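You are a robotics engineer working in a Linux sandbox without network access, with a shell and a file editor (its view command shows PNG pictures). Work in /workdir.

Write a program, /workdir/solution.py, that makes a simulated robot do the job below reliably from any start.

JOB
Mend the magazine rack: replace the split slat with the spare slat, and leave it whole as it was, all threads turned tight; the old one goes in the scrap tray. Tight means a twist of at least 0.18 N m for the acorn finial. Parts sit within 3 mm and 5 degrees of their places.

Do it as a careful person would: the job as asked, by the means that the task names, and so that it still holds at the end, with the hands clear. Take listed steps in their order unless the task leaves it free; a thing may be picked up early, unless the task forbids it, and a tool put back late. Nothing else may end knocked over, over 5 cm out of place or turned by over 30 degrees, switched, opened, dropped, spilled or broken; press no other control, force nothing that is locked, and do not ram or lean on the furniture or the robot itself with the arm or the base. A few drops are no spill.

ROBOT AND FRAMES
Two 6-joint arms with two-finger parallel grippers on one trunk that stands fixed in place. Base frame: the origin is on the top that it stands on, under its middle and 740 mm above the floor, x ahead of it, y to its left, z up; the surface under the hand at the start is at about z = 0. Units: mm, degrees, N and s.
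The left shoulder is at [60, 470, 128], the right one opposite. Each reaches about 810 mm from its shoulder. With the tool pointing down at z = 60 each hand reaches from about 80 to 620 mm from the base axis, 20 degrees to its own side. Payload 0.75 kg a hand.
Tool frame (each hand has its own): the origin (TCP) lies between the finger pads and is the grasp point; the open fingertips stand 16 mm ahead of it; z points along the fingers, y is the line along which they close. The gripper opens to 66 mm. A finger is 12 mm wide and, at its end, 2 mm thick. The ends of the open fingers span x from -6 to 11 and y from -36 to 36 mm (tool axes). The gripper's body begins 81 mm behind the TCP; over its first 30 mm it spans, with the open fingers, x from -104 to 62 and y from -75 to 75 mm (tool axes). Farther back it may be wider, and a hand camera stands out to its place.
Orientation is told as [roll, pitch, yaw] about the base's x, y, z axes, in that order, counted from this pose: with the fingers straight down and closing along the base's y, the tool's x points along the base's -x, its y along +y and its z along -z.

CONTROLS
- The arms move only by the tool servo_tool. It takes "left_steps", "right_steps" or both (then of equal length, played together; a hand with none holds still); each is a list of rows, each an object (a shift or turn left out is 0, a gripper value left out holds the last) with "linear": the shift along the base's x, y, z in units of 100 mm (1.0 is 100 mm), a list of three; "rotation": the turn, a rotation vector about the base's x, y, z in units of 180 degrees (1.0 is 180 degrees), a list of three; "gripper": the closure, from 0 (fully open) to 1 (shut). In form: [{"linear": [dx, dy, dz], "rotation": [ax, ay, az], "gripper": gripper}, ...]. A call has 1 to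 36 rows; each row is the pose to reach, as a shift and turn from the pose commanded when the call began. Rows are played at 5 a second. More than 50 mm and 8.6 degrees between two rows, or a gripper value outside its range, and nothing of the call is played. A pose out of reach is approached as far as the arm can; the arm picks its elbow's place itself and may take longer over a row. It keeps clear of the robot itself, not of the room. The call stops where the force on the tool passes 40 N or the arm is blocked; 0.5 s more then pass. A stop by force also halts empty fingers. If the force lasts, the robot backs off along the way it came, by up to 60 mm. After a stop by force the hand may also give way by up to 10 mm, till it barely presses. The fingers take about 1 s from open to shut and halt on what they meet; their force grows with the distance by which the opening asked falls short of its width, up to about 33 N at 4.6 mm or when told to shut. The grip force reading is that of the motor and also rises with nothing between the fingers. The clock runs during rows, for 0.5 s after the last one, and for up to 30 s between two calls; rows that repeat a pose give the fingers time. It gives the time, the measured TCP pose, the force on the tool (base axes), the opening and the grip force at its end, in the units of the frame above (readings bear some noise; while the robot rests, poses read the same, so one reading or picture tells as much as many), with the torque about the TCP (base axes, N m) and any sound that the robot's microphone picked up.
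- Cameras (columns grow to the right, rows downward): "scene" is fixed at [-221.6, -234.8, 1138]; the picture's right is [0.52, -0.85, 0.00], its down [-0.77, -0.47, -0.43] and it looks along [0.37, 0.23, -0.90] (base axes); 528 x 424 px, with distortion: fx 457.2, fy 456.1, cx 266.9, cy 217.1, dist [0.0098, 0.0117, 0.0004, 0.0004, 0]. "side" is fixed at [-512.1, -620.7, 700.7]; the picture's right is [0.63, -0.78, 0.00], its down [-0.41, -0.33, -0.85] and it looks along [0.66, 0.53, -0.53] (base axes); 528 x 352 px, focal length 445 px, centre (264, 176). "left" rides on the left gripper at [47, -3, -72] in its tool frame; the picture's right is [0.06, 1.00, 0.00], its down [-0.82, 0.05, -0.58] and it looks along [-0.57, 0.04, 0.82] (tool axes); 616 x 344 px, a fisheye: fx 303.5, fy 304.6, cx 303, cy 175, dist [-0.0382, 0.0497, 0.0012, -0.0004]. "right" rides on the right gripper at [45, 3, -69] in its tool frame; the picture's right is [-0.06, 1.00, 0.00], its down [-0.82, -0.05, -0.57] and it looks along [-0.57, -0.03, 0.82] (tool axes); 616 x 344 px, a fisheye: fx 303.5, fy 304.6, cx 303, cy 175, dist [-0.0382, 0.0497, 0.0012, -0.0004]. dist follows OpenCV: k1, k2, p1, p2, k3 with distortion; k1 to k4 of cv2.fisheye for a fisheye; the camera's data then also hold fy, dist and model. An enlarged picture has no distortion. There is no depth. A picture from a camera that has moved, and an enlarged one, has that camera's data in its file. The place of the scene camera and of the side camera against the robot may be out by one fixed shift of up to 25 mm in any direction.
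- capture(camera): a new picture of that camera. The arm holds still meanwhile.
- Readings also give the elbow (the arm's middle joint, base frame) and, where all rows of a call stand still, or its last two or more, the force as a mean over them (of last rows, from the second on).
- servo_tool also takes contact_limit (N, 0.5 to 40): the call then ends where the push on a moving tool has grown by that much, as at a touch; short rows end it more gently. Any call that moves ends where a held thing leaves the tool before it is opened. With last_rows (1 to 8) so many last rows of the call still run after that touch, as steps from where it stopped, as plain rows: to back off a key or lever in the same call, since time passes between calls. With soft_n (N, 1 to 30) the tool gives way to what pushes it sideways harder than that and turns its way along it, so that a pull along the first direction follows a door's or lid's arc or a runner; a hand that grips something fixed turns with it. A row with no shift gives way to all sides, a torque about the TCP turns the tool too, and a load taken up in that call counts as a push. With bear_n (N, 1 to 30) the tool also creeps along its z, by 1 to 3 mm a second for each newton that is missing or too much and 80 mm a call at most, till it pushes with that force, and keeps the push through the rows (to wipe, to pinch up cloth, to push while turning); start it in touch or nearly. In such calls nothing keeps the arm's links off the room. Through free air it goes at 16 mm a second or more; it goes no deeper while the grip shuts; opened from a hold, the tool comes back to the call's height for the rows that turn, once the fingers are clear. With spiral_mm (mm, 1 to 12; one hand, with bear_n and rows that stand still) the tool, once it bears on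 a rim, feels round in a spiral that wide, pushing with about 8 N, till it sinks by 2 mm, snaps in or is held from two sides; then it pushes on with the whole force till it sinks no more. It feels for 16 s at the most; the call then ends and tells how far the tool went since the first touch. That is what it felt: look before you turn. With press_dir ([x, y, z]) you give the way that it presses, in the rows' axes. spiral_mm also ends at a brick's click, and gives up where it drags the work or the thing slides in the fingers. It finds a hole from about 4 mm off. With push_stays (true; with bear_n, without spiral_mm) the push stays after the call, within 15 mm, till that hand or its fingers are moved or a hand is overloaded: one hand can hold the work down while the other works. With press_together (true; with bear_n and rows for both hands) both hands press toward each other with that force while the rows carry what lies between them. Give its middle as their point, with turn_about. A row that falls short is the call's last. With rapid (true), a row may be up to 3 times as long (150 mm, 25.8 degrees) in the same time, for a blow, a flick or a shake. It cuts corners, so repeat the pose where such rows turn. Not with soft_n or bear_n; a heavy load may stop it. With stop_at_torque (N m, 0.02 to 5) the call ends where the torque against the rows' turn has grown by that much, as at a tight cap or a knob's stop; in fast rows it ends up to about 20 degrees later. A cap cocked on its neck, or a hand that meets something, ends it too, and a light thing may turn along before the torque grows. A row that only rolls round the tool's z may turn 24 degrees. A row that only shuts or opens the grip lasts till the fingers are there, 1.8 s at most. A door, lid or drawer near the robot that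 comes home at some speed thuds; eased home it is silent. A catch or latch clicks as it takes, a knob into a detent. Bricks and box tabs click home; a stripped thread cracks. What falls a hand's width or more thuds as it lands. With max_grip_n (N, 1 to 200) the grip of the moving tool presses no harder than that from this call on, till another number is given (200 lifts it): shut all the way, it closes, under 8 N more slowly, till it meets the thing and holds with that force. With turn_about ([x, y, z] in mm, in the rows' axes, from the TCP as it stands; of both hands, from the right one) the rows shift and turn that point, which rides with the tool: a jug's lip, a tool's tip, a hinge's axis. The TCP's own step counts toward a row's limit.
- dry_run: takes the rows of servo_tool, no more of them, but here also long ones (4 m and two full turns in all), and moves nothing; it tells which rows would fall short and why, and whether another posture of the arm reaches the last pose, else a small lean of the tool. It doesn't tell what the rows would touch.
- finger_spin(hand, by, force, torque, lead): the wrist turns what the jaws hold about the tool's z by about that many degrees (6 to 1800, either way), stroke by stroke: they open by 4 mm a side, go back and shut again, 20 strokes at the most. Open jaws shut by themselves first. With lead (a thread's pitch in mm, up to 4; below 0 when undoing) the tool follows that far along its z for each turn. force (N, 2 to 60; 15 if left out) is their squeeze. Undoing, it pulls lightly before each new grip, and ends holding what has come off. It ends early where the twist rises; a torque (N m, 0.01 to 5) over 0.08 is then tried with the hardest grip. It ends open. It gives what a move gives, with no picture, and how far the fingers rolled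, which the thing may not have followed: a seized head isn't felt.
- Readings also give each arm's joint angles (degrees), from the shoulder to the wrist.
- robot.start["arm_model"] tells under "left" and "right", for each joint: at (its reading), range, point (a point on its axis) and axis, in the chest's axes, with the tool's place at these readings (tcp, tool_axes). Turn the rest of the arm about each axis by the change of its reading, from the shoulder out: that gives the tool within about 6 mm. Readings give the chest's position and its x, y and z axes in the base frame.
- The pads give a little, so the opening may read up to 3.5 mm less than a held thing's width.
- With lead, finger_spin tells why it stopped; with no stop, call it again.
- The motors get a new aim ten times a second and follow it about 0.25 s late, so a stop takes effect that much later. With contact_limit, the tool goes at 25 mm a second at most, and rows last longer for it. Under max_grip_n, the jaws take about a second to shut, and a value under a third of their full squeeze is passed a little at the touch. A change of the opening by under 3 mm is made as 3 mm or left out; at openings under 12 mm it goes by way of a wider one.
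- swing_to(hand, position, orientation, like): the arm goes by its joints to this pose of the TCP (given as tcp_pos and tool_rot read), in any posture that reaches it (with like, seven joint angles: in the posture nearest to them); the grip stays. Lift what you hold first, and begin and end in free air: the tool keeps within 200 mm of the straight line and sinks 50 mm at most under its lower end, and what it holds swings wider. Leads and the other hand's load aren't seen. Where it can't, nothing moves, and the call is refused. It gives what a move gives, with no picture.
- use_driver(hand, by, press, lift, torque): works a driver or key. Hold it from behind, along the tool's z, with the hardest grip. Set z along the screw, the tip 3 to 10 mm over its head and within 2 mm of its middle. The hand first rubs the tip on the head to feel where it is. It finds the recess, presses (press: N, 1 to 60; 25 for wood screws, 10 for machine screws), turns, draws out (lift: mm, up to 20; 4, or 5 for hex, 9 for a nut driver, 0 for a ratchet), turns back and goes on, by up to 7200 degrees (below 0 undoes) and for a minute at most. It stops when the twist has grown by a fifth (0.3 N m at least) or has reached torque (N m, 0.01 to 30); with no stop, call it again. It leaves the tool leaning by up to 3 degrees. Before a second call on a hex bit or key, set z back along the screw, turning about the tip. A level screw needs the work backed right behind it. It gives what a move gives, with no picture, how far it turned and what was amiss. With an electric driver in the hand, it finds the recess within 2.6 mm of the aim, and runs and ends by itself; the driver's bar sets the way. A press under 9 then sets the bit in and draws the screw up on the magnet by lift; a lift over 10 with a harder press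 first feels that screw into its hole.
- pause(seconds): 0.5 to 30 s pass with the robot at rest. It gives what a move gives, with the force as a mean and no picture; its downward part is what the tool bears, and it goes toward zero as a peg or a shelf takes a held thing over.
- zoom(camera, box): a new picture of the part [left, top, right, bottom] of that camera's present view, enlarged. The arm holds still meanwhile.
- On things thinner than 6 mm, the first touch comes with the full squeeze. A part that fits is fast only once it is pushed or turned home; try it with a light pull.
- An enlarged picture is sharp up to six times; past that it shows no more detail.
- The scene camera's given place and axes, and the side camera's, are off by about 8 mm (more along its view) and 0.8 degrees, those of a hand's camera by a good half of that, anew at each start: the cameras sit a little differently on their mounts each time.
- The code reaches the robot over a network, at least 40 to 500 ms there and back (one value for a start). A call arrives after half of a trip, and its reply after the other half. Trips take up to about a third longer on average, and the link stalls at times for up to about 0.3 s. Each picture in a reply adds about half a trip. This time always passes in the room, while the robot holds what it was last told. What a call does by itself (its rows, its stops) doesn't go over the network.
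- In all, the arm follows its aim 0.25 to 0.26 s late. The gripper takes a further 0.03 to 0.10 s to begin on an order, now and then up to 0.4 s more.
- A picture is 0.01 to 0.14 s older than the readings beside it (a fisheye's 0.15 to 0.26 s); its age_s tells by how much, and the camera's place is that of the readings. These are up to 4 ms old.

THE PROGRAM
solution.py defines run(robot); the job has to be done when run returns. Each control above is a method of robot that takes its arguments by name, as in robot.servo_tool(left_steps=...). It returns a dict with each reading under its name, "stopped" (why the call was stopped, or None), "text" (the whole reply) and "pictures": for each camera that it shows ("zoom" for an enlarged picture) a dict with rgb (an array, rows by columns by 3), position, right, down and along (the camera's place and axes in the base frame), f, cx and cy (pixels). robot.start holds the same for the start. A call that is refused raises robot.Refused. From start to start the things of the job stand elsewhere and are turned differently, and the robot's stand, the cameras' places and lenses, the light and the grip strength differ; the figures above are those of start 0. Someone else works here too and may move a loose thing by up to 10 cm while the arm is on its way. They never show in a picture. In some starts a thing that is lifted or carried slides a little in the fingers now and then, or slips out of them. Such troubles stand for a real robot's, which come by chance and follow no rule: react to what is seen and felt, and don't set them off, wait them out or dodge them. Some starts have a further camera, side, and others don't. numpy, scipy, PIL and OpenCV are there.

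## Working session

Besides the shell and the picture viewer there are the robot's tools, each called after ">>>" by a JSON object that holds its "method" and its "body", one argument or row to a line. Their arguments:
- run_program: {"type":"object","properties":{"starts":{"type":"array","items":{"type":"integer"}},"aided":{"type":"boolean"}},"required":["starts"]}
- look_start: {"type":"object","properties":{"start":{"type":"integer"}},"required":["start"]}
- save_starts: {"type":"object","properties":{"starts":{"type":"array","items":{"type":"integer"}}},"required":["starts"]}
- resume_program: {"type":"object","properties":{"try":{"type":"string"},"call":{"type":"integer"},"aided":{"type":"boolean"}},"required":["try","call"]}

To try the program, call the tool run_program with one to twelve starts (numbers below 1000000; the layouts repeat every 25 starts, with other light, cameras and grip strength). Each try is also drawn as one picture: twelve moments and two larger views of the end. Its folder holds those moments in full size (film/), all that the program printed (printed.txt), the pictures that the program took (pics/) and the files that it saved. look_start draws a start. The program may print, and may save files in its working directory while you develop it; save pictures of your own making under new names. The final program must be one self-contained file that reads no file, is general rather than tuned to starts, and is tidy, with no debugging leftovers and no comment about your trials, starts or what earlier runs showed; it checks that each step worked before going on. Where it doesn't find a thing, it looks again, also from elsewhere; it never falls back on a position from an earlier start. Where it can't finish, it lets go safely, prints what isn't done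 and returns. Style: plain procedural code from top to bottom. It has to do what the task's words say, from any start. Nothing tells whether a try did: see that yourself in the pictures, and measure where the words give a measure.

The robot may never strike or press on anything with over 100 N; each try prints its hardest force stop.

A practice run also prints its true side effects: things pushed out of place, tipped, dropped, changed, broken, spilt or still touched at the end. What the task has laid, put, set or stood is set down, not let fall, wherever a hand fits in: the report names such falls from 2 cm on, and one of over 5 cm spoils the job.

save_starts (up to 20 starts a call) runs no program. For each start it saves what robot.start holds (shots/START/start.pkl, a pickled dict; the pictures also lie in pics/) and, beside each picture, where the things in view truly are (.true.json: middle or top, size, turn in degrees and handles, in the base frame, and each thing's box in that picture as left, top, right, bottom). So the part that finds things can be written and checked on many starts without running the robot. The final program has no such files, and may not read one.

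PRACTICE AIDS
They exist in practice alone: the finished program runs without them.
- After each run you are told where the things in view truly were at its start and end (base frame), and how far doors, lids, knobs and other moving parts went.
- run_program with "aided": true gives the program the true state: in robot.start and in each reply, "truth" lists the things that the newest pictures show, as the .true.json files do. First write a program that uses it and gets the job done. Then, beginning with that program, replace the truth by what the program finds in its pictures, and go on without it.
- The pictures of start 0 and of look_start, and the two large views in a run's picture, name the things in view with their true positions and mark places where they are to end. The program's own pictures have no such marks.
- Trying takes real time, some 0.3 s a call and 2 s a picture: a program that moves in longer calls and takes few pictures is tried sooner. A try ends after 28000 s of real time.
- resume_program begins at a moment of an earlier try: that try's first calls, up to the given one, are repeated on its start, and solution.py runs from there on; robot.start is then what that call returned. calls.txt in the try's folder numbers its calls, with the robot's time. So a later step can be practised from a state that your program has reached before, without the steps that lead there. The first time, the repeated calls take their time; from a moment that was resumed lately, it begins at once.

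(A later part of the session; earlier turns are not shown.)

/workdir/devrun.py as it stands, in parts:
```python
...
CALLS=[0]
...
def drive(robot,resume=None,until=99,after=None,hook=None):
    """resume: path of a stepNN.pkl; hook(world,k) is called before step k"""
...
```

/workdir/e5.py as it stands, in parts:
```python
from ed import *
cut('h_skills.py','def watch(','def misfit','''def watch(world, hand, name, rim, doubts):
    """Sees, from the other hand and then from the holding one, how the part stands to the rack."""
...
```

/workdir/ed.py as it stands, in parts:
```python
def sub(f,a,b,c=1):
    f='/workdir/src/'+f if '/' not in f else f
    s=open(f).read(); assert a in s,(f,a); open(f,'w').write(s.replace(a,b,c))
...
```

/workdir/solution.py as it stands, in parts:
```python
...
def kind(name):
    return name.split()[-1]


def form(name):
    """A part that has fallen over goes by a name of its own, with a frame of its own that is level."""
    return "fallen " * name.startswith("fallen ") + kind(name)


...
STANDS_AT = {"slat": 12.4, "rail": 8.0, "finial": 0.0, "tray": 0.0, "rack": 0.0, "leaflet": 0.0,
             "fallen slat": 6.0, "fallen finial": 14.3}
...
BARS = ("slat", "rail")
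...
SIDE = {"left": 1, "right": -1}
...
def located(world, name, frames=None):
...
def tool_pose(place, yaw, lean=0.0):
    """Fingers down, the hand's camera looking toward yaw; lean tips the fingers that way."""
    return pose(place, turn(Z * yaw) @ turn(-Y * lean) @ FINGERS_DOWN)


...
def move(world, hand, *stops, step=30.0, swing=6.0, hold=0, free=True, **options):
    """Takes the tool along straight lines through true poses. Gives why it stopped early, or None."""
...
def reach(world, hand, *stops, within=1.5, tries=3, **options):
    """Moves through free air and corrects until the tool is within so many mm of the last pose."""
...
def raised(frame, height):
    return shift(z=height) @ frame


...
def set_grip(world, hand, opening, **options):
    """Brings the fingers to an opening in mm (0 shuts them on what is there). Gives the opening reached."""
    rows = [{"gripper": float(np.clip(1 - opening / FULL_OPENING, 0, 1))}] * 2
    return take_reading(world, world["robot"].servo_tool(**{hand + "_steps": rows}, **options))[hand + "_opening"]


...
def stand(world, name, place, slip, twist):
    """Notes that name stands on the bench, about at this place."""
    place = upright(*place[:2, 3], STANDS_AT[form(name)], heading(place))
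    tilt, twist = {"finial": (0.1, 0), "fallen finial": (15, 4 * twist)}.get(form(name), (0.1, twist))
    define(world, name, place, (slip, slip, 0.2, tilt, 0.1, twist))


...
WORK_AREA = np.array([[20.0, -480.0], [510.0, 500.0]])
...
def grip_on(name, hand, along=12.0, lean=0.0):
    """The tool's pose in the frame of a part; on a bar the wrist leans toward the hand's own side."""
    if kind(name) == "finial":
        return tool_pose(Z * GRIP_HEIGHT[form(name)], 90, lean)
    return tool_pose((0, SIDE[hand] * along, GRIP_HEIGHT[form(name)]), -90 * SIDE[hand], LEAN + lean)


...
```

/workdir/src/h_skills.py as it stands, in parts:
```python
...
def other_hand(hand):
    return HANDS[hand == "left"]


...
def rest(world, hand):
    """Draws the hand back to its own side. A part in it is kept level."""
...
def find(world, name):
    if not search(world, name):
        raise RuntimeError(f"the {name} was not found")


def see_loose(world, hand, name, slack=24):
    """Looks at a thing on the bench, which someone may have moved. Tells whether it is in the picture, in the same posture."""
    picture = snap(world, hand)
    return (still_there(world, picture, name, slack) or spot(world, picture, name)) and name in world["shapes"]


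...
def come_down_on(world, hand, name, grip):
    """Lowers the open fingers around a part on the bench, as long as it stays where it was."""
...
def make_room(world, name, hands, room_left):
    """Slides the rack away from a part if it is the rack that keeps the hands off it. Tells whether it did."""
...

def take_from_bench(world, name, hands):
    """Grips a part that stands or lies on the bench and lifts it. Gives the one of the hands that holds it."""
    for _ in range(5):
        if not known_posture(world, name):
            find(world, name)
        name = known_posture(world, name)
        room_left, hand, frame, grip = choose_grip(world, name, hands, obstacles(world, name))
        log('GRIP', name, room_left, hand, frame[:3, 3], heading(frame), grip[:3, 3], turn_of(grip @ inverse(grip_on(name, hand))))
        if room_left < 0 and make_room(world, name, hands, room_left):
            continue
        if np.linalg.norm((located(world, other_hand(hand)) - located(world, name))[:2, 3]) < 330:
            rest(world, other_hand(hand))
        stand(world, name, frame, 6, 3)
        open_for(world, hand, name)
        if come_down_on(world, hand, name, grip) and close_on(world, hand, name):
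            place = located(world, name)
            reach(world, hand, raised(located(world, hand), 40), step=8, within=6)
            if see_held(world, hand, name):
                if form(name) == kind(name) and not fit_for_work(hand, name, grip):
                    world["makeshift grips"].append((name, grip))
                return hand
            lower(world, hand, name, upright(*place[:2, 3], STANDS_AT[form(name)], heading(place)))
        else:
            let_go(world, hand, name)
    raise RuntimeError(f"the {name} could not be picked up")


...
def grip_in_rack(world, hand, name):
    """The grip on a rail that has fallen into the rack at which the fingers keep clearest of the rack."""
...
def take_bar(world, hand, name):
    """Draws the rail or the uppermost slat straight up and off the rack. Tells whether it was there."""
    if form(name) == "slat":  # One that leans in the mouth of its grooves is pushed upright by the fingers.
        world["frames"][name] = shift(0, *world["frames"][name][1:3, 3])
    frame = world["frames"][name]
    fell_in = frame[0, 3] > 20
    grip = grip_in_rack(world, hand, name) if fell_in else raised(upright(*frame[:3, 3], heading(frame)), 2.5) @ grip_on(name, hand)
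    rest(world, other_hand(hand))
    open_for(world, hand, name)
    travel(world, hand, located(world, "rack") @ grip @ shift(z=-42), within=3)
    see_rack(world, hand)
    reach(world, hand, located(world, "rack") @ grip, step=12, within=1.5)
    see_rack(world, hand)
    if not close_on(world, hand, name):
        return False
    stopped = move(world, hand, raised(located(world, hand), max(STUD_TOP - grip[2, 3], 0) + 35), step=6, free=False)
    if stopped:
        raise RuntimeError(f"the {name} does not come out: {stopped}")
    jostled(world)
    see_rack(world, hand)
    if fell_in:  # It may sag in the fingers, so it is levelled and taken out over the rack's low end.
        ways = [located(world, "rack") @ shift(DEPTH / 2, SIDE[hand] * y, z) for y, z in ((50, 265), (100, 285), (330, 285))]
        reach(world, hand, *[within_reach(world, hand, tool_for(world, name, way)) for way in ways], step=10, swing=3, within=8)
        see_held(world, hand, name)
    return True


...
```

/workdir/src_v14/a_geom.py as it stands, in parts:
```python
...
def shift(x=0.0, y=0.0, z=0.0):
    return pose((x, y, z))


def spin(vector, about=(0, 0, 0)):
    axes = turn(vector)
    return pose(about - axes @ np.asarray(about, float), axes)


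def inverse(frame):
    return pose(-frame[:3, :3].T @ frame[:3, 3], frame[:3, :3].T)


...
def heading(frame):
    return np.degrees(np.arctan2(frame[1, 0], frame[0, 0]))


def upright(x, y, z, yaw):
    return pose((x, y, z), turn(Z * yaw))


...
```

View /workdir/v/ma.png

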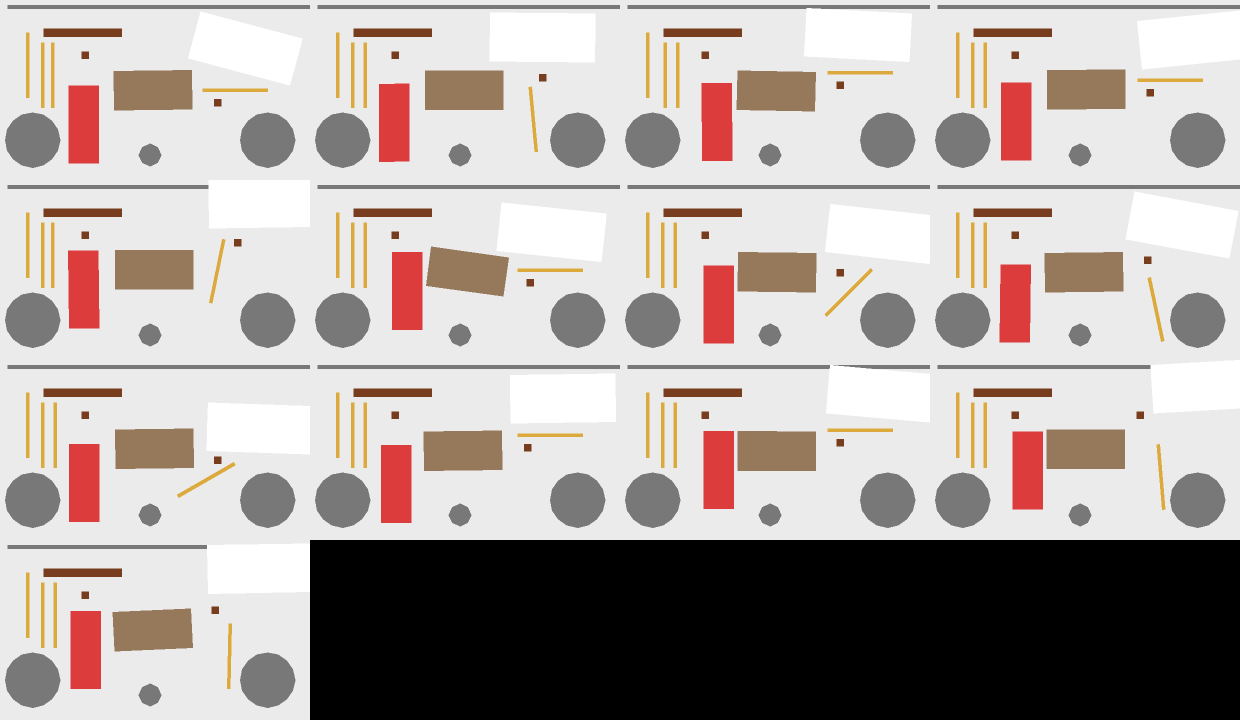

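```bash
cd /workdir && ls runs/052_start1012 runs/052_start1012/film && cat runs/052_start1012/printed.txt | tail -20
```

```text
runs/052_start1012:
calls.txt
film
film.png
pics
printed.txt
solution.py

runs/052_start1012/film:
00_0s.png
01_25s.png
02_71s.png
03_122s.png
04_183s.png
05_262s.png
06_370s.png
07_524s.png
08_689s.png
09_856s.png
10_1006s.png
11_1141s.png
Trying to fit the number 5 slat: the number 5 slat lies askew in the fingers
Trying to fit the top rail: the left arm could not move on: stopped in row 21 (left hand): the force on the tool passed its limit at 40 N (the readings are from after the stop); the commanded pose is now the measured one
Trying to fit the top rail: the left arm could not move on: stopped in row 16 (left hand): the force on the tool passed its limit at 40 N (the readings are from after the stop); the commanded pose is now the measured one
Trying to fit the top rail: the left arm could not move on: stopped in row 16 (left hand): the force on the tool passed its limit at 40 N (the readings are from after the stop); the commanded pose is now the measured one
Trying to fit the top rail: the left arm could not move on: stopped in row 16 (left hand): the force on the tool passed its limit at 40 N (the readings are from after the stop); the commanded pose is now the measured one
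Trying to fit the top rail: the left arm could not move on: stopped in row 16 (left hand): the force on the tool passed its limit at 40 N (the readings are from after the stop); the commanded pose is now the measured one
Trying to fit the top rail: the left arm could not move on: stopped in row 16 (left hand): the force on the tool passed its limit at 40 N (the readings are from after the stop); the commanded pose is now the measured one
Trying to fit the top rail: the left arm could not move on: stopped in row 17 (left hand): the force on the tool passed its limit at 40 N (the readings are from after the stop); the commanded pose is now the measured one
Trying to fit the top rail: the left arm could not move on: stopped in row 17 (left hand): the force on the tool passed its limit at 40 N (the readings are from after the stop); the commanded pose is now the measured one
Not done: fit the top rail; fit the left finial; fit the right finial; slide the rack back
```

```bash
cd /workdir && cat src/e_motion.py
```

```text
# ---------------------------------------------------------------- moving
# A joint comes to rest behind its command, by an amount that depends on the way it last went. The rows
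# are led by that lag (first row: going down, second row: going up), which is learnt as the arm moves.

USUAL_LAG = np.array([[0.05, 1.8, 0.6, 0.25, 0.3, 0.3], [-0.05, 0.0, 0.0, -0.25, -0.35, -0.3]])
LOWEST_ANGLES = np.array([-76.5, -100, 16, -170, -100, -172])
HIGHEST_ANGLES = np.array([76.5, 68, 175, 170, 124, 172])
FULL_OPENING, HAND_LENGTH, ARM_LENGTH, CARRY_HEIGHT = 66.0, 200.0, 602.0, 290.0
OUT_OF_REACH = "out of reach"


def tool_pose(place, yaw, lean=0.0):
    """Fingers down, the hand's camera looking toward yaw; lean tips the fingers that way."""
    return pose(place, turn(Z * yaw) @ turn(-Y * lean) @ FINGERS_DOWN)


def angles_at(world, hand, tool, start=None):
    """What the joints read when the tool truly is at this pose, or None."""
    frames = world["frames"]
    ideal = inverse(base_error(world, hand, frames)) @ tool @ inverse(frames[hand + " tool"] @ frames[hand + " play"])
    if start is None:
        waist, _, twist, _ = wrist_places(world, hand, ideal)
        start = np.array([-SIDE[hand] * waist, 0, 90, 0, 90, SIDE[hand] * twist])
    angles = angles_for(world, hand, ideal, start + frames[hand + " joints"])
    return None if angles is None else angles - frames[hand + " joints"]


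def tool_yaw(tools):
    return np.degrees(np.arctan2(-tools[..., 0, 1], tools[..., 1, 1]))


def forearms(world, hand, tools):
    """For these poses of the tool: where the wrist is from the shoulder, and which way the forearm points."""
    shoulder = carry(base_error(world, hand, world["frames"]), np.add(world["chest"], world["models"][hand]["point"][1]))
    wrist = tools[..., :3, 3] - HAND_LENGTH * tools[..., :3, 2] - shoulder
    bearing, distance = np.arctan2(wrist[..., 1], wrist[..., 0]), np.linalg.norm(wrist, axis=-1)
    slope = np.arcsin(wrist[..., 2] / distance) - np.arccos(np.minimum(distance / ARM_LENGTH, 1))
    return wrist, np.stack([np.cos(slope) * np.cos(bearing), np.cos(slope) * np.sin(bearing), np.sin(slope)], -1)


def wrist_places(world, hand, tools):
    """Bearing and distance of the wrist from the shoulder, the hand's turn against the arm, and the wrist's bend."""
    wrist, forearm = forearms(world, hand, tools)
    bearing = np.degrees(np.arctan2(wrist[..., 1], wrist[..., 0])) + SIDE[hand] * world["frames"][hand + " joints"][0]
    bend = np.degrees(np.arccos(np.clip(np.sum(forearm * tools[..., :3, 2], -1), -1, 1)))
    return bearing, np.linalg.norm(wrist, axis=-1), wrapped(tool_yaw(tools) - bearing), bend


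def leeway(world, hand, tools):
    """About how far the poses lie within the arm's reach, in mm."""
    bearing, distance, twist, bend = wrist_places(world, hand, tools)
    return np.min([np.radians(76.3 - np.abs(bearing)) * distance - 10, 596 - distance, distance - 170,
                   4 * (160 - np.abs(twist)), 5 * (121 - bend)], 0)


def within_reach(world, hand, tool):
    """The nearest pose at the same height that the arm reaches well."""
    for _ in range(200):
        bearing, distance, _, bend = wrist_places(world, hand, tool)
        if abs(bearing) > 75:
            tool = shift(2) @ tool
        elif distance > (560 if bend > 121 else 597):
            tool = pose(-2 * turn(Z * bearing) @ X) @ tool
        elif bend > 121:
            tool = spin(-turn(Z * bearing) @ Y, tool[:3, 3]) @ tool
        else:
            break
    return tool


def between(first, last, share):
    swing = turn_of(last[:3, :3] @ first[:3, :3].T)
    return pose(first[:3, 3] + share * (last[:3, 3] - first[:3, 3]), turn(share * swing) @ first[:3, :3])


def strides(first, last, step, swing):
    miss = offset(first, last)
    return int(np.ceil(max(np.linalg.norm(miss[:3]) / step, np.linalg.norm(miss[3:]) / swing, 1)))


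def play(world, hand, commands, **options):
    """Plays commanded poses as rows. Gives why the arm stopped early, or None."""
    poses = [world["command"][hand]]
    for command in commands:
        first, count = poses[-1], strides(poses[-1], command, 48, 8.3)
        poses += [between(first, command, (k + 1) / count) for k in range(count)]
    for begin in range(0, len(poses) - 1, 36):
        first, batch = poses[begin], poses[begin + 1:begin + 37]
        rows = [{"linear": list((row[:3, 3] - first[:3, 3]) / 100),
                 "rotation": list(turn_of(row[:3, :3] @ first[:3, :3].T) / 180)} for row in batch]
        reply = take_reading(world, world["robot"].servo_tool(**{hand + "_steps": rows}, **options))
        world["command"][hand] = batch[-1]
        adrift = np.linalg.norm(read_pose(reply, hand)[:3, 3] - batch[-1][:3, 3]) > 35
        if reply["stopped"] or adrift or "out of reach" in reply["text"]:
            lose_command(world, hand)
            return reply["stopped"] or OUT_OF_REACH
    return None


def lose_command(world, hand):
    world["command"][hand] = arm_chain(world, hand, world["angles"][hand] - world["lag"][hand].mean(0))[0]
    world["sure"][hand] = False


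def regain_command(world, hand):
    """Makes the commanded pose known again, by commanding it outright."""
    command = world["command"][hand]
    orientation = Rotation.from_matrix(command[:3, :3] @ FINGERS_DOWN).as_euler("xyz", degrees=True)
    try:
        take_reading(world, world["robot"].swing_to(hand=hand, position=list(command[:3, 3]), orientation=list(orientation),
                                                    like=world["reading"][hand + "_joint angles"]))
        world["sure"][hand] = True
    except world["robot"].Refused:
        pass


def holds(world, hand, name):
    return abs(world["reading"][hand + "_opening"] - WIDTH[form(name)]) < 2.5


def move(world, hand, *stops, step=30.0, swing=6.0, hold=0, free=True, **options):
    """Takes the tool along straight lines through true poses. Gives why it stopped early, or None."""
    lags = world["lag"][hand].copy()
    angles = begun = world["angles"][hand]
    commanded = angles_for(world, hand, world["command"][hand], angles)
    lag = lags.mean(0) if commanded is None else angles - commanded
    if free and np.linalg.norm(located(world, hand)[:3, 3] - stops[-1][:3, 3]) < 12:
        lags = np.array([np.clip(lag, lags[0], lags[0] + 1), np.clip(lag, lags[1] - 1, lags[1])])
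    lag = np.clip(lag, lags[1], lags[0])
    lowest, highest = np.minimum(LOWEST_ANGLES, begun - 1), np.maximum(HIGHEST_ANGLES, begun + 1)
    first, commands = located(world, hand), []
    for stop in stops:
        count = strides(first, stop, step, swing)
        for k in range(count):
            ahead = angles_at(world, hand, between(first, stop, (k + 1) / count), angles)
            if ahead is None or np.any(ahead < lowest) or np.any(ahead > highest):
                return OUT_OF_REACH
            change, angles = ahead - angles, ahead
            lag = lag + np.clip(np.abs(change) / 0.12, 0, 1) * (np.where(change > 0, lags[1], lags[0]) - lag)
            commands.append(arm_chain(world, hand, angles - lag)[0])
        first = stop
    stopped = play(world, hand, commands + commands[-1:] * hold, **options)
    if free and world["sure"][hand] and not stopped:
        went = (np.abs(change) > 0.12) & (np.abs(world["angles"][hand] - begun) > 0.3)
        way = ((change > 0).astype(int), np.arange(6))
        world["lag"][hand][way] += 0.3 * went * np.clip(world["angles"][hand] - angles + lag - world["lag"][hand][way], -1, 1)
        world["lag"][hand] = np.sort(world["lag"][hand], 0)[::-1].copy()
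    MOVED(world, hand, stops[-1], stopped, change, angles, lag)
    name = held_by(world, hand)
    if name and stopped:
        take_reading(world, world["robot"].pause(seconds=1))
    if name and not holds(world, hand, name):
        lose_track(world, name)
        raise RuntimeError(f"the {name} slipped out of the fingers")
    return stopped


def give_up(world, hand, tool, why):
    """Notes a pose that the arm did not get to, so that it is not chosen again."""
    world["barred"].append(carry(tool, -Z * HAND_LENGTH))
    raise RuntimeError(f"the {hand} arm could not move on: {why}")


def reach(world, hand, *stops, within=1.5, tries=3, **options):
    """Moves through free air and corrects until the tool is within so many mm of the last pose."""
    stopped = move(world, hand, *stops, hold=1, **options)
    for attempt in range(tries + 1):
        miss = offset(stops[-1], located(world, hand))
        if stopped and (stopped != OUT_OF_REACH or np.linalg.norm(miss[:3]) > within + 5):
            give_up(world, hand, stops[-1], stopped)
        if attempt == tries or np.linalg.norm(np.r_[miss[:3] / within, miss[3:] / (0.5 + within / 3)]) < 1:
            return
        if not world["sure"][hand]:
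            regain_command(world, hand)
        stopped = move(world, hand, stops[-1], hold=1)


def raised(frame, height):
    return shift(z=height) @ frame


def at_height(frame, z):
    return raised(frame, z - frame[2, 3])


def overhead(world, hand, tool):
    """A pose in line with this one that is clear of all that stands on the bench; well clear, if the arm reaches."""
    for z in np.linspace(max(tool[2, 3], CARRY_HEIGHT + 30), CARRY_HEIGHT, 7):
        _, distance, _, bend = wrist_places(world, hand, at_height(tool, z))
        if distance < 590 and bend < 119:
            break
    return within_reach(world, hand, at_height(tool, z))


def travel(world, hand, goal, **options):
    """Up, across the way that the joints turn but with the hand's lean kept, and down to the goal."""
    ends = [overhead(world, hand, end) for end in (located(world, hand), goal)]
    begin, end = angles_at(world, hand, ends[0], world["angles"][hand]), angles_at(world, hand, ends[1])
    if begin is None or end is None:
        raise RuntimeError(f"the {hand} arm does not reach that far")
    leans, stops = [spin(-Z * tool_yaw(tool)) @ tool for tool in ends], []
    for share in np.linspace(0, 1, int(np.abs(end - begin).max() / 15) + 2):
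        swung, leaning = tool_at(world, hand, begin + share * (end - begin)), between(*leans, share)
        tool = pose(carry(swung, -Z * HAND_LENGTH), turn(Z * tool_yaw(swung)) @ leaning[:3, :3]) @ shift(z=HAND_LENGTH)
        stops.append(overhead(world, hand, at_height(tool, leaning[2, 3])))
    reach(world, hand, *stops, goal, **options)


def set_grip(world, hand, opening, **options):
    """Brings the fingers to an opening in mm (0 shuts them on what is there). Gives the opening reached."""
    rows = [{"gripper": float(np.clip(1 - opening / FULL_OPENING, 0, 1))}] * 2
    return take_reading(world, world["robot"].servo_tool(**{hand + "_steps": rows}, **options))[hand + "_opening"]


def roll(world, hand, degrees, step=20.0, **options):
    """Turns the wrist alone, anticlockwise as seen from behind the hand."""
    first = world["command"][hand]
    count = int(np.ceil(abs(degrees) / step))
    rows = [{"rotation": list(-first[:3, 2] * wrapped(degrees * (k + 1) / count) / 180)} for k in range(count)]
    reply = take_reading(world, world["robot"].servo_tool(**{hand + "_steps": rows}, **options))
    world["command"][hand] = first @ spin(-Z * degrees)
    if reply["stopped"]:
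        lose_command(world, hand)
    return reply["stopped"]


def wrist_angle(world, hand):
    """How far the wrist is turned anticlockwise from the middle of its range."""
    tool, rates = arm_chain(world, hand, world["angles"][hand])
    return -world["angles"][hand][5] * np.sign(rates[3:, 5] @ tool[:3, 2])
```

```bash
cd /workdir && cat devrun.py dev_solution.py test_drop2.py mv.py ed.py; grep -n "def tool_pose" -A8 src/a_geom.py; python3 mv.py 2>/dev/null | grep -i rail | head -20
```

```text
"""Development harness: loads src/*.py and supplies tracing."""
import glob,pickle,cv2,numpy as np,time
from dev import draw
np.set_printoptions(precision=2,suppress=True,linewidth=220)
G={}
LOG=[None];N=[0]
def log(*a):
    if LOG[0] is None: LOG[0]=open('log.txt','w')
    print(*a,file=LOG[0],flush=True)
def TRACE(world,picture,name,found,step,surprise,good):
    N[0]+=1
    cam=world['parent']['picture']
    log('  see %03d'%N[0],cam,'f%d'%picture['f'],name,'share %.2f n %d'%(found['share'],found['count']),'step',step,'sur %.1f'%surprise,'sd',np.sqrt(np.abs(np.diag(found['cover']))),'' if good else 'REJECTED')
    cv2.imwrite('fit%03d.jpg'%N[0],draw(picture,[found]))
def MOVED(world,hand,goal,stopped,change,angles,lag):
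    T=G['located'](world,hand);r=world['reading']
    log('mv %.0f'%r['clock'],hand[0],goal[:3,3].round(1),'err',(T[:3,3]-goal[:3,3]).round(1),G['turn_of'](T[:3,:3]@goal[:3,:3].T).round(1),'dq',(world['angles'][hand]-angles).round(1),'F',r[hand+'_contact_force'],'o',r[hand+'_opening'],stopped or '','' if world['sure'][hand] else '?')
def DUMP(world,picture):
    with open('dump.pkl','ab') as o: pickle.dump(({k:v for k,v in world.items() if k!='robot'},picture),o)
G.update(DUMP=DUMP,TRACE=TRACE,MOVED=MOVED,log=log)
for f in sorted(glob.glob('/workdir/src/*.py')): exec(compile(open(f).read(),f,'exec'),G)
_fit=G['fit']
def fit(picture,solids,guess,freedom,others=(),spacing=6.0):
    r=_fit(picture,solids,guess,freedom,others,spacing)
    if os.path.exists('/workdir/DUMP'):
        with open('fits.pkl','ab') as o: pickle.dump((N[0]+1,CALLS[0],{k:v for k,v in picture.items() if k not in('rgb','colours')},solids,guess,freedom,others,spacing,r['pose'],r['share']),o)
    return r
G['fit']=fit
def save(world,name):
    pickle.dump({k:v for k,v in world.items() if k!='robot'},open(name+'.pkl','wb'))
    log('SAVED',name,'clock',world['reading']['clock'])
def restore(robot,path):
    w=pickle.load(open(path,'rb'));w['robot']=robot;w.setdefault('barred',[]);w.setdefault('makeshift grips',[])
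    return w
G.update(save=save,restore=restore)
def truth(reply,name):
    t=reply['truth'];t=t['things'] if isinstance(t,dict) else t
    return [x for x in t if x['name']==name]
G['truth']=truth

import traceback,types,json,os
CALLS=[0]
def proxy(robot,hook=None):
    P=types.SimpleNamespace(start=robot.start,Refused=robot.Refused)
    def wrap(n):
        f=getattr(robot,n)
        def g(**k):
            CALLS[0]+=1
            r=f(**k)
            LAST[0]=r
            if r.get('truth'):
                t=r['truth'];t=t['things'] if isinstance(t,dict) else t
                with open('truth.jsonl','a') as o: o.write(json.dumps([CALLS[0],N[0],[(x['name'],x['centre'],x['yaw'],x.get('tilt')) for x in t if 'centre' in x]])+'\n')
            if 'out of reach' in r.get('text',''): log('SHORT call',CALLS[0],[l[58:] for l in r['text'].split('\n') if 'out of reach' in l])
            if r.get('stopped'): log('STOPPED call',CALLS[0],r['stopped'])
            if r.get('sound') or 'heard' in r.get('text','') or 'microphone' in r.get('text',''): log('SOUND',r.get('sound'),[l for l in r['text'].split('\n') if 'heard' in l or 'sound' in l or 'microphone' in l])
            return r
        return g
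    for n in ('servo_tool','capture','zoom','swing_to','dry_run','finger_spin','pause'): setattr(P,n,wrap(n))
    return P
LAST=[None]
G['traceback']=traceback
def drive(robot,resume=None,until=99,after=None,hook=None):
    """resume: path of a stepNN.pkl; hook(world,k) is called before step k"""
    P=proxy(robot); k=[0]; first=0
    if resume:
        w=restore(P,resume); first=w['_step']; CALLS[0]=w['_call']; G['new_world']=lambda r: w
    f=G['persist']
    def g(world,words,*a):
        k[0]+=1
        if k[0]<=first: return True
        if k[0]>until: raise StopIteration
        if hook: hook(world,k[0])
        log('=== STEP',k[0],words,'call',CALLS[0],'clock',world['reading']['clock'])
        r=f(world,words,*a)
        world['_step']=k[0];world['_call']=CALLS[0]
        save(world,'step%02d'%k[0]); log('   at call',CALLS[0])
        return r
    G['persist']=g
    try: G['run'](P)
    except StopIteration: print('until',k[0]-1,'call',CALLS[0])
    except Exception as e:
        log(traceback.format_exc()); print('CRASH step',k[0],'call',CALLS[0],repr(e)[:300])
import sys; sys.path.insert(0,'/workdir')
import devrun
def run(robot): devrun.drive(robot)
import sys,os,pickle; sys.path.insert(0,'/workdir')
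import devrun, numpy as np
G=devrun.G
DS=[70,78,50,100]
def run(robot):
    for k in range(99):
        try: os.close(os.open('/tmp/slots/%d'%k,os.O_CREAT|os.O_EXCL)); break
        except OSError: pass
    d=[DS[k%len(DS)]]; print('drop at',d)
    f=G['reach']
    def reach(w,hand,*stops,**o):
        if d and G['held_by'](w,hand)=='top rail' and len(stops)>2:
            p0=G['located'](w,hand); pts=[p0]+list(stops); fine=[G['between'](a,b,s) for a,b in zip(pts,pts[1:]) for s in np.linspace(0,1,20)]
            n=next(i for i,T in enumerate(fine) if np.linalg.norm((T-p0)[:2,3])>d[0]); d.pop()
            f(w,hand,stops[0],fine[n],within=8); G['open_for'](w,hand,'top rail'); G['set_grip'](w,hand,0)
            G['move'](w,hand,G['raised'](fine[n],5))
        return f(w,hand,*stops,**o)
    G['reach']=reach
    devrun.drive(robot,until=6)
import json,sys,glob,numpy as np
for run in sorted(sum([glob.glob('runs/%s_start*'%r) for r in sys.argv[1:]],[])):
    try: L=[json.loads(l) for l in open(run+'/truth.jsonl')]
    except Exception: continue
    last={}
    for c,n,t in L:
        now={}
        for x in t:
            if x[1][2]<24 and x[0]!='scrap': now.setdefault(x[0],[]).append(x)
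        for name,xs in now.items():
            for x in xs:
                known=last.setdefault(name,[])
                d=[np.linalg.norm(np.subtract(x[1],k[1][1])[:2]) for k in known]
                if not d or min(d)>12:
                    known.append((c,x))
    print(run,{k:[(c,[int(v) for v in x[1]],int(x[2]))+((x[3],) if x[3] and x[3]>5 else ()) for c,x in v] for k,v in last.items() if len(v)>{'ash slat':3,'acorn finial':2}.get(k,1)})
def sub(f,a,b,c=1):
    f='/workdir/src/'+f if '/' not in f else f
    s=open(f).read(); assert a in s,(f,a); open(f,'w').write(s.replace(a,b,c))
def cut(f,a,b,new):
    f='/workdir/src/'+f if '/' not in f else f
    s=open(f).read(); i=s.index(a); j=s.index(b,i) if b else len(s); open(f,'w').write(s[:i]+new+s[j:])
```

```bash
cd /workdir && cp -r src src_v15 && python3 - <<'EOF'
from ed import *
sub('h_skills.py','''def take_from_bench(world, name, hands):''','''def draw_forward(world, hand, name, distance):
    """Presses the shut fingertips on a bar that lies too close to the wall to be gripped, and draws it away from there."""
    frame = located(world, name)
    top = frame[:3, 3] + Z * STANDS_AT[form(name)]
    touch = inverse(frame) @ spin(-Y * 30, top) @ tool_pose(top + Z * 16, -90 * SIDE[hand])
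    rest(world, other_hand(hand))
    set_grip(world, hand, 0)
    if come_down_on(world, hand, name, raised(touch, 8)):
        pressed = raised(located(world, name) @ touch, -5)
        move(world, hand, pressed, shift(-distance) @ pressed, step=4, free=False)
        stand(world, name, shift(-distance) @ located(world, name), 15, 5)
    reach(world, hand, raised(located(world, hand), 70), step=15, within=8)
    if not see_loose(world, hand, name):
        find(world, name)


def take_from_bench(world, name, hands):''')
sub('h_skills.py','''        if room_left < 0 and make_room(world, name, hands, room_left):
''','''        if room_left < 6 and kind(name) in BARS and frame[0, 3] > WORK_AREA[1, 0] - 10:
            draw_forward(world, hand, name, frame[0, 3] - WORK_AREA[1, 0] + 30)
            continue
        if room_left < 0 and make_room(world, name, hands, room_left):
''')
sub('h_skills.py','''    fell_in = frame[0, 3] > 20
    grip = grip_in_rack(world, hand, name) if fell_in else raised(upright(*frame[:3, 3], heading(frame)), 2.5) @ grip_on(name, hand)
''','''    fell_in, level = frame[0, 3] > 20, upright(*frame[:3, 3], heading(frame))
    grip = grip_in_rack(world, hand, name) if fell_in else raised(level, 2.5) @ grip_on(name, hand)
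''')
EOF
cat > test_wall.py <<'EOF'
import sys,os,pickle; sys.path.insert(0,'/workdir')
import devrun, numpy as np
G=devrun.G
DS=[-30,-65,-45,-18]
def run(robot):
    for k in range(99):
        try: os.close(os.open('/tmp/slots/%d'%k,os.O_CREAT|os.O_EXCL)); break
        except OSError: pass
    d=DS[k%len(DS)]; print('push',d)
    def hook(w,k):
        if k==7:
            n='top rail'; old=G['located'](w,n)
            G['log']('PUSH'); G['draw_forward'](w,'left',n,d)
            print('pushed to',G['located'](w,n)[:3,3],G['heading'](G['located'](w,n)),devrun.CALLS[0])
            G['rest'](w,'left'); G['stand'](w,n,old,2,1)
            G['log']('TAKE'); h=G['take'](w,n); print('taken',h,G['well_held'](w,h,n),devrun.CALLS[0]); G['park'](w,h)
            raise StopIteration
    devrun.drive(robot,until=7,hook=hook)
EOF
mkdir -p /tmp/slots; rm -rf /tmp/slots/*; cp test_wall.py solution.py; grep -n "def stand(" -A6 src/*.py; grep -n "def spin" -A5 src/a_geom.py; grep -n "def raised" -A3 src/*.py
```

```text
src/f_find.py:160:def stand(world, name, place, slip, twist):
src/f_find.py-161-    """Notes that name stands on the bench, about at this place."""
src/f_find.py-162-    place = upright(*place[:2, 3], STANDS_AT[form(name)], heading(place))
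src/f_find.py-163-    tilt, twist = {"finial": (0.1, 0), "fallen finial": (15, 4 * twist)}.get(form(name), (0.1, twist))
src/f_find.py-164-    define(world, name, place, (slip, slip, 0.2, tilt, 0.1, twist))
33:def spin(vector, about=(0, 0, 0)):
34-    axes = turn(vector)
35-    return pose(about - axes @ np.asarray(about, float), axes)
36-
37-
38-def inverse(frame):
src/e_motion.py:180:def raised(frame, height):
src/e_motion.py-181-    return shift(z=height) @ frame
src/e_motion.py-182-
src/e_motion.py-183-
```

>>> {"method": "run_program", "body": {
  "starts": [300,301,302,303],
  "aided": true
}}

```text
start 300: the program ran to its end; ended at 671 s after 306 calls; force stops 0; side effects: wr frame was pushed out of place; picture: runs/053_start300/film.png
truly, at the start (base frame, mm): ash slat middle [78.0, -50.0, 56.0], turned -90.0 degrees; ash slat middle [78.0, -50.0, 81.0], turned -90.0 degrees; spare slat middle [106.0, -298.0, 12.0], turned -3.0 degrees; ash slat middle [78.0, -50.0, 131.0], turned -90.0 degrees; ash slat middle [78.0, -50.0, 156.0], turned -90.0 degrees; ash slat middle [78.0, -50.0, 181.0], turned -90.0 degrees; top rail middle [78.0, -50.0, 204.0], turned -90.0 degrees; acorn finial middle [78.0, 86.0, 231.0], turned -90.0 degrees; acorn finial middle [78.0, -186.0, 231.0], turned -90.0 degrees; split slat middle [78.0, -50.0, 106.0], turned -90.0 degrees; scrap top [130.0, 260.0, 4.0], turned -90.0 degrees; leaflet middle [432.0, -390.0, 133.0], turned -105.0 degrees; magazine rack middle [141.0, -50.0, 125.0], turned -90.0 degrees; carpenter pencil middle [539.0, 457.0, 4.0], turned -84.0 degrees; scrap tray middle [130.0, 260.0, 18.0], turned -90.0 degrees
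truly, at the end (base frame, mm): ash slat middle [205.0, -19.0, 56.0], turned -89.0 degrees; ash slat middle [205.0, -19.0, 81.0], turned -89.0 degrees; spare slat middle [263.0, -366.0, 12.0], turned -91.0 degrees; ash slat middle [205.0, -19.0, 131.0], turned -89.0 degrees; ash slat middle [205.0, -19.0, 156.0], turned -89.0 degrees; ash slat middle [205.0, -19.0, 181.0], turned -89.0 degrees; top rail middle [493.0, 268.0, 8.0], turned -91.0 degrees; acorn finial middle [403.0, 253.0, 19.0], turned 151.0 degrees; acorn finial middle [313.0, -273.0, 19.0], turned -169.0 degrees; split slat middle [205.0, -19.0, 106.0], turned -89.0 degrees; scrap top [130.0, 260.0, 4.0], turned -90.0 degrees; carpenter pencil middle [542.0, 458.0, 4.0], turned -82.0 degrees; leaflet middle [432.0, -390.0, 133.0], turned -105.0 degrees; scrap tray middle [130.0, 260.0, 18.0], turned -90.0 degrees; magazine rack middle [268.0, -19.0, 125.0], turned -89.0 degrees
push -30
pushed to [522.61 267.82   7.99] 1.389042254823482 263
taken left True 298
until 6 call 306

start 301: the program ran to its end; ended at 574 s after 320 calls; force stops 1, the hardest at 40 N; side effects: wr frame was pushed out of place; picture: runs/053_start301/film.png
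truly, at the start (base frame, mm): ash slat middle [78.0, -50.0, 56.0], turned -90.0 degrees; ash slat middle [78.0, -50.0, 81.0], turned -90.0 degrees; spare slat middle [122.0, -318.0, 12.0], turned -22.0 degrees; ash slat middle [78.0, -50.0, 131.0], turned -90.0 degrees; ash slat middle [78.0, -50.0, 156.0], turned -90.0 degrees; ash slat middle [78.0, -50.0, 181.0], turned -90.0 degrees; top rail middle [78.0, -50.0, 204.0], turned -90.0 degrees; acorn finial middle [78.0, 86.0, 231.0], turned -90.0 degrees; acorn finial middle [78.0, -186.0, 231.0], turned -90.0 degrees; split slat middle [78.0, -50.0, 106.0], turned -90.0 degrees; scrap top [130.0, 260.0, 4.0], turned -90.0 degrees; leaflet middle [445.0, -363.0, 133.0], turned -84.0 degrees; magazine rack middle [141.0, -50.0, 125.0], turned -90.0 degrees; carpenter pencil middle [539.0, 457.0, 4.0], turned -84.0 degrees; scrap tray middle [130.0, 260.0, 18.0], turned -90.0 degrees
truly, at the end (base frame, mm): ash slat middle [211.0, 17.0, 56.0], turned -93.0 degrees; ash slat middle [211.0, 17.0, 81.0], turned -93.0 degrees; spare slat middle [285.0, -358.0, 12.0], turned -90.0 degrees; ash slat middle [211.0, 17.0, 131.0], turned -93.0 degrees; ash slat middle [211.0, 17.0, 156.0], turned -93.0 degrees; ash slat middle [211.0, 17.0, 181.0], turned -93.0 degrees; top rail middle [493.0, 286.0, 8.0], turned -89.0 degrees; acorn finial middle [402.0, 263.0, 19.0], turned 145.0 degrees; acorn finial middle [233.0, -266.0, 19.0], turned 9.0 degrees; split slat middle [211.0, 17.0, 106.0], turned -93.0 degrees; scrap top [130.0, 260.0, 4.0], turned -90.0 degrees; carpenter pencil middle [551.0, 459.0, 4.0], turned -76.0 degrees; leaflet middle [445.0, -363.0, 133.0], turned -84.0 degrees; magazine rack middle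 [274.0, 14.0, 125.0], turned -93.0 degrees; scrap tray middle [130.0, 260.0, 18.0], turned -90.0 degrees
push -45
pushed to [538.56 266.81   8.  ] 2.4893875534052388 263
taken left True 304
until 6 call 320

start 302: the program ran to its end; ended at 515 s after 290 calls; force stops 0; side effects: wr frame was pushed out of place; picture: runs/053_start302/film.png
truly, at the start (base frame, mm): ash slat middle [78.0, -50.0, 56.0], turned -90.0 degrees; ash slat middle [78.0, -50.0, 81.0], turned -90.0 degrees; spare slat middle [140.0, -295.0, 12.0], turned 5.0 degrees; ash slat middle [78.0, -50.0, 131.0], turned -90.0 degrees; ash slat middle [78.0, -50.0, 156.0], turned -90.0 degrees; ash slat middle [78.0, -50.0, 181.0], turned -90.0 degrees; top rail middle [78.0, -50.0, 204.0], turned -90.0 degrees; acorn finial middle [78.0, 86.0, 231.0], turned -90.0 degrees; acorn finial middle [78.0, -186.0, 231.0], turned -90.0 degrees; split slat middle [78.0, -50.0, 106.0], turned -90.0 degrees; scrap top [130.0, 260.0, 4.0], turned -90.0 degrees; leaflet middle [469.0, -336.0, 133.0], turned -91.0 degrees; magazine rack middle [141.0, -50.0, 125.0], turned -90.0 degrees; carpenter pencil middle [539.0, 457.0, 4.0], turned -84.0 degrees; scrap tray middle [130.0, 260.0, 18.0], turned -90.0 degrees
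truly, at the end (base frame, mm): ash slat middle [193.0, -10.0, 56.0], turned -96.0 degrees; ash slat middle [193.0, -10.0, 81.0], turned -96.0 degrees; spare slat middle [140.0, -295.0, 12.0], turned 5.0 degrees; ash slat middle [193.0, -10.0, 131.0], turned -96.0 degrees; ash slat middle [193.0, -10.0, 156.0], turned -96.0 degrees; ash slat middle [193.0, -10.0, 181.0], turned -96.0 degrees; top rail middle [487.0, 273.0, 8.0], turned -91.0 degrees; acorn finial middle [396.0, 257.0, 19.0], turned 145.0 degrees; acorn finial middle [320.0, -280.0, 19.0], turned -171.0 degrees; split slat middle [193.0, -10.0, 106.0], turned -96.0 degrees; scrap top [130.0, 260.0, 4.0], turned -90.0 degrees; carpenter pencil middle [563.0, 462.0, 4.0], turned -79.0 degrees; leaflet middle [469.0, -336.0, 133.0], turned -91.0 degrees; scrap tray middle [130.0, 260.0, 18.0], turned -90.0 degrees; magazine rack middle [255.0, -16.0, 125.0], turned -96.0 degrees
push -65
pushed to [556.3  269.61   7.99] 2.4570777349351705 244
taken left True 282
until 6 call 290

start 303: the program ran to its end; ended at 558 s after 319 calls; force stops 0; side effects: wr frame was pushed out of place; picture: runs/053_start303/film.png
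truly, at the start (base frame, mm): ash slat middle [78.0, -50.0, 56.0], turned -90.0 degrees; ash slat middle [78.0, -50.0, 81.0], turned -90.0 degrees; spare slat middle [122.0, -317.0, 12.0], turned -175.0 degrees; ash slat middle [78.0, -50.0, 131.0], turned -90.0 degrees; ash slat middle [78.0, -50.0, 156.0], turned -90.0 degrees; ash slat middle [78.0, -50.0, 181.0], turned -90.0 degrees; top rail middle [78.0, -50.0, 204.0], turned -90.0 degrees; acorn finial middle [78.0, 86.0, 231.0], turned -90.0 degrees; acorn finial middle [78.0, -186.0, 231.0], turned -90.0 degrees; split slat middle [78.0, -50.0, 106.0], turned -90.0 degrees; scrap top [130.0, 260.0, 4.0], turned -90.0 degrees; leaflet middle [458.0, -313.0, 133.0], turned -94.0 degrees; magazine rack middle [141.0, -50.0, 125.0], turned -90.0 degrees; carpenter pencil middle [539.0, 457.0, 4.0], turned -84.0 degrees; scrap tray middle [130.0, 260.0, 18.0], turned -90.0 degrees
truly, at the end (base frame, mm): ash slat middle [203.0, -14.0, 56.0], turned -95.0 degrees; ash slat middle [203.0, -14.0, 81.0], turned -95.0 degrees; spare slat middle [309.0, -355.0, 12.0], turned 90.0 degrees; ash slat middle [203.0, -14.0, 131.0], turned -95.0 degrees; ash slat middle [203.0, -14.0, 156.0], turned -95.0 degrees; ash slat middle [203.0, -15.0, 181.0], turned -95.0 degrees; top rail middle [513.0, 269.0, 8.0], turned -89.0 degrees; acorn finial middle [402.0, 264.0, 19.0], turned 147.0 degrees; acorn finial middle [256.0, -273.0, 19.0], turned -176.0 degrees; split slat middle [203.0, -14.0, 106.0], turned -95.0 degrees; scrap top [130.0, 260.0, 4.0], turned -90.0 degrees; carpenter pencil middle [539.0, 457.0, 4.0], turned -84.0 degrees; leaflet middle [458.0, -313.0, 133.0], turned -94.0 degrees; magazine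 rack middle [265.0, -20.0, 125.0], turned -95.0 degrees; scrap tray middle [130.0, 260.0, 18.0], turned -90.0 degrees
push -18
pushed to [511.77 267.23   7.99] 1.0006141778824962 305
CRASH step 7 call 319 KeyError('top rail')
```

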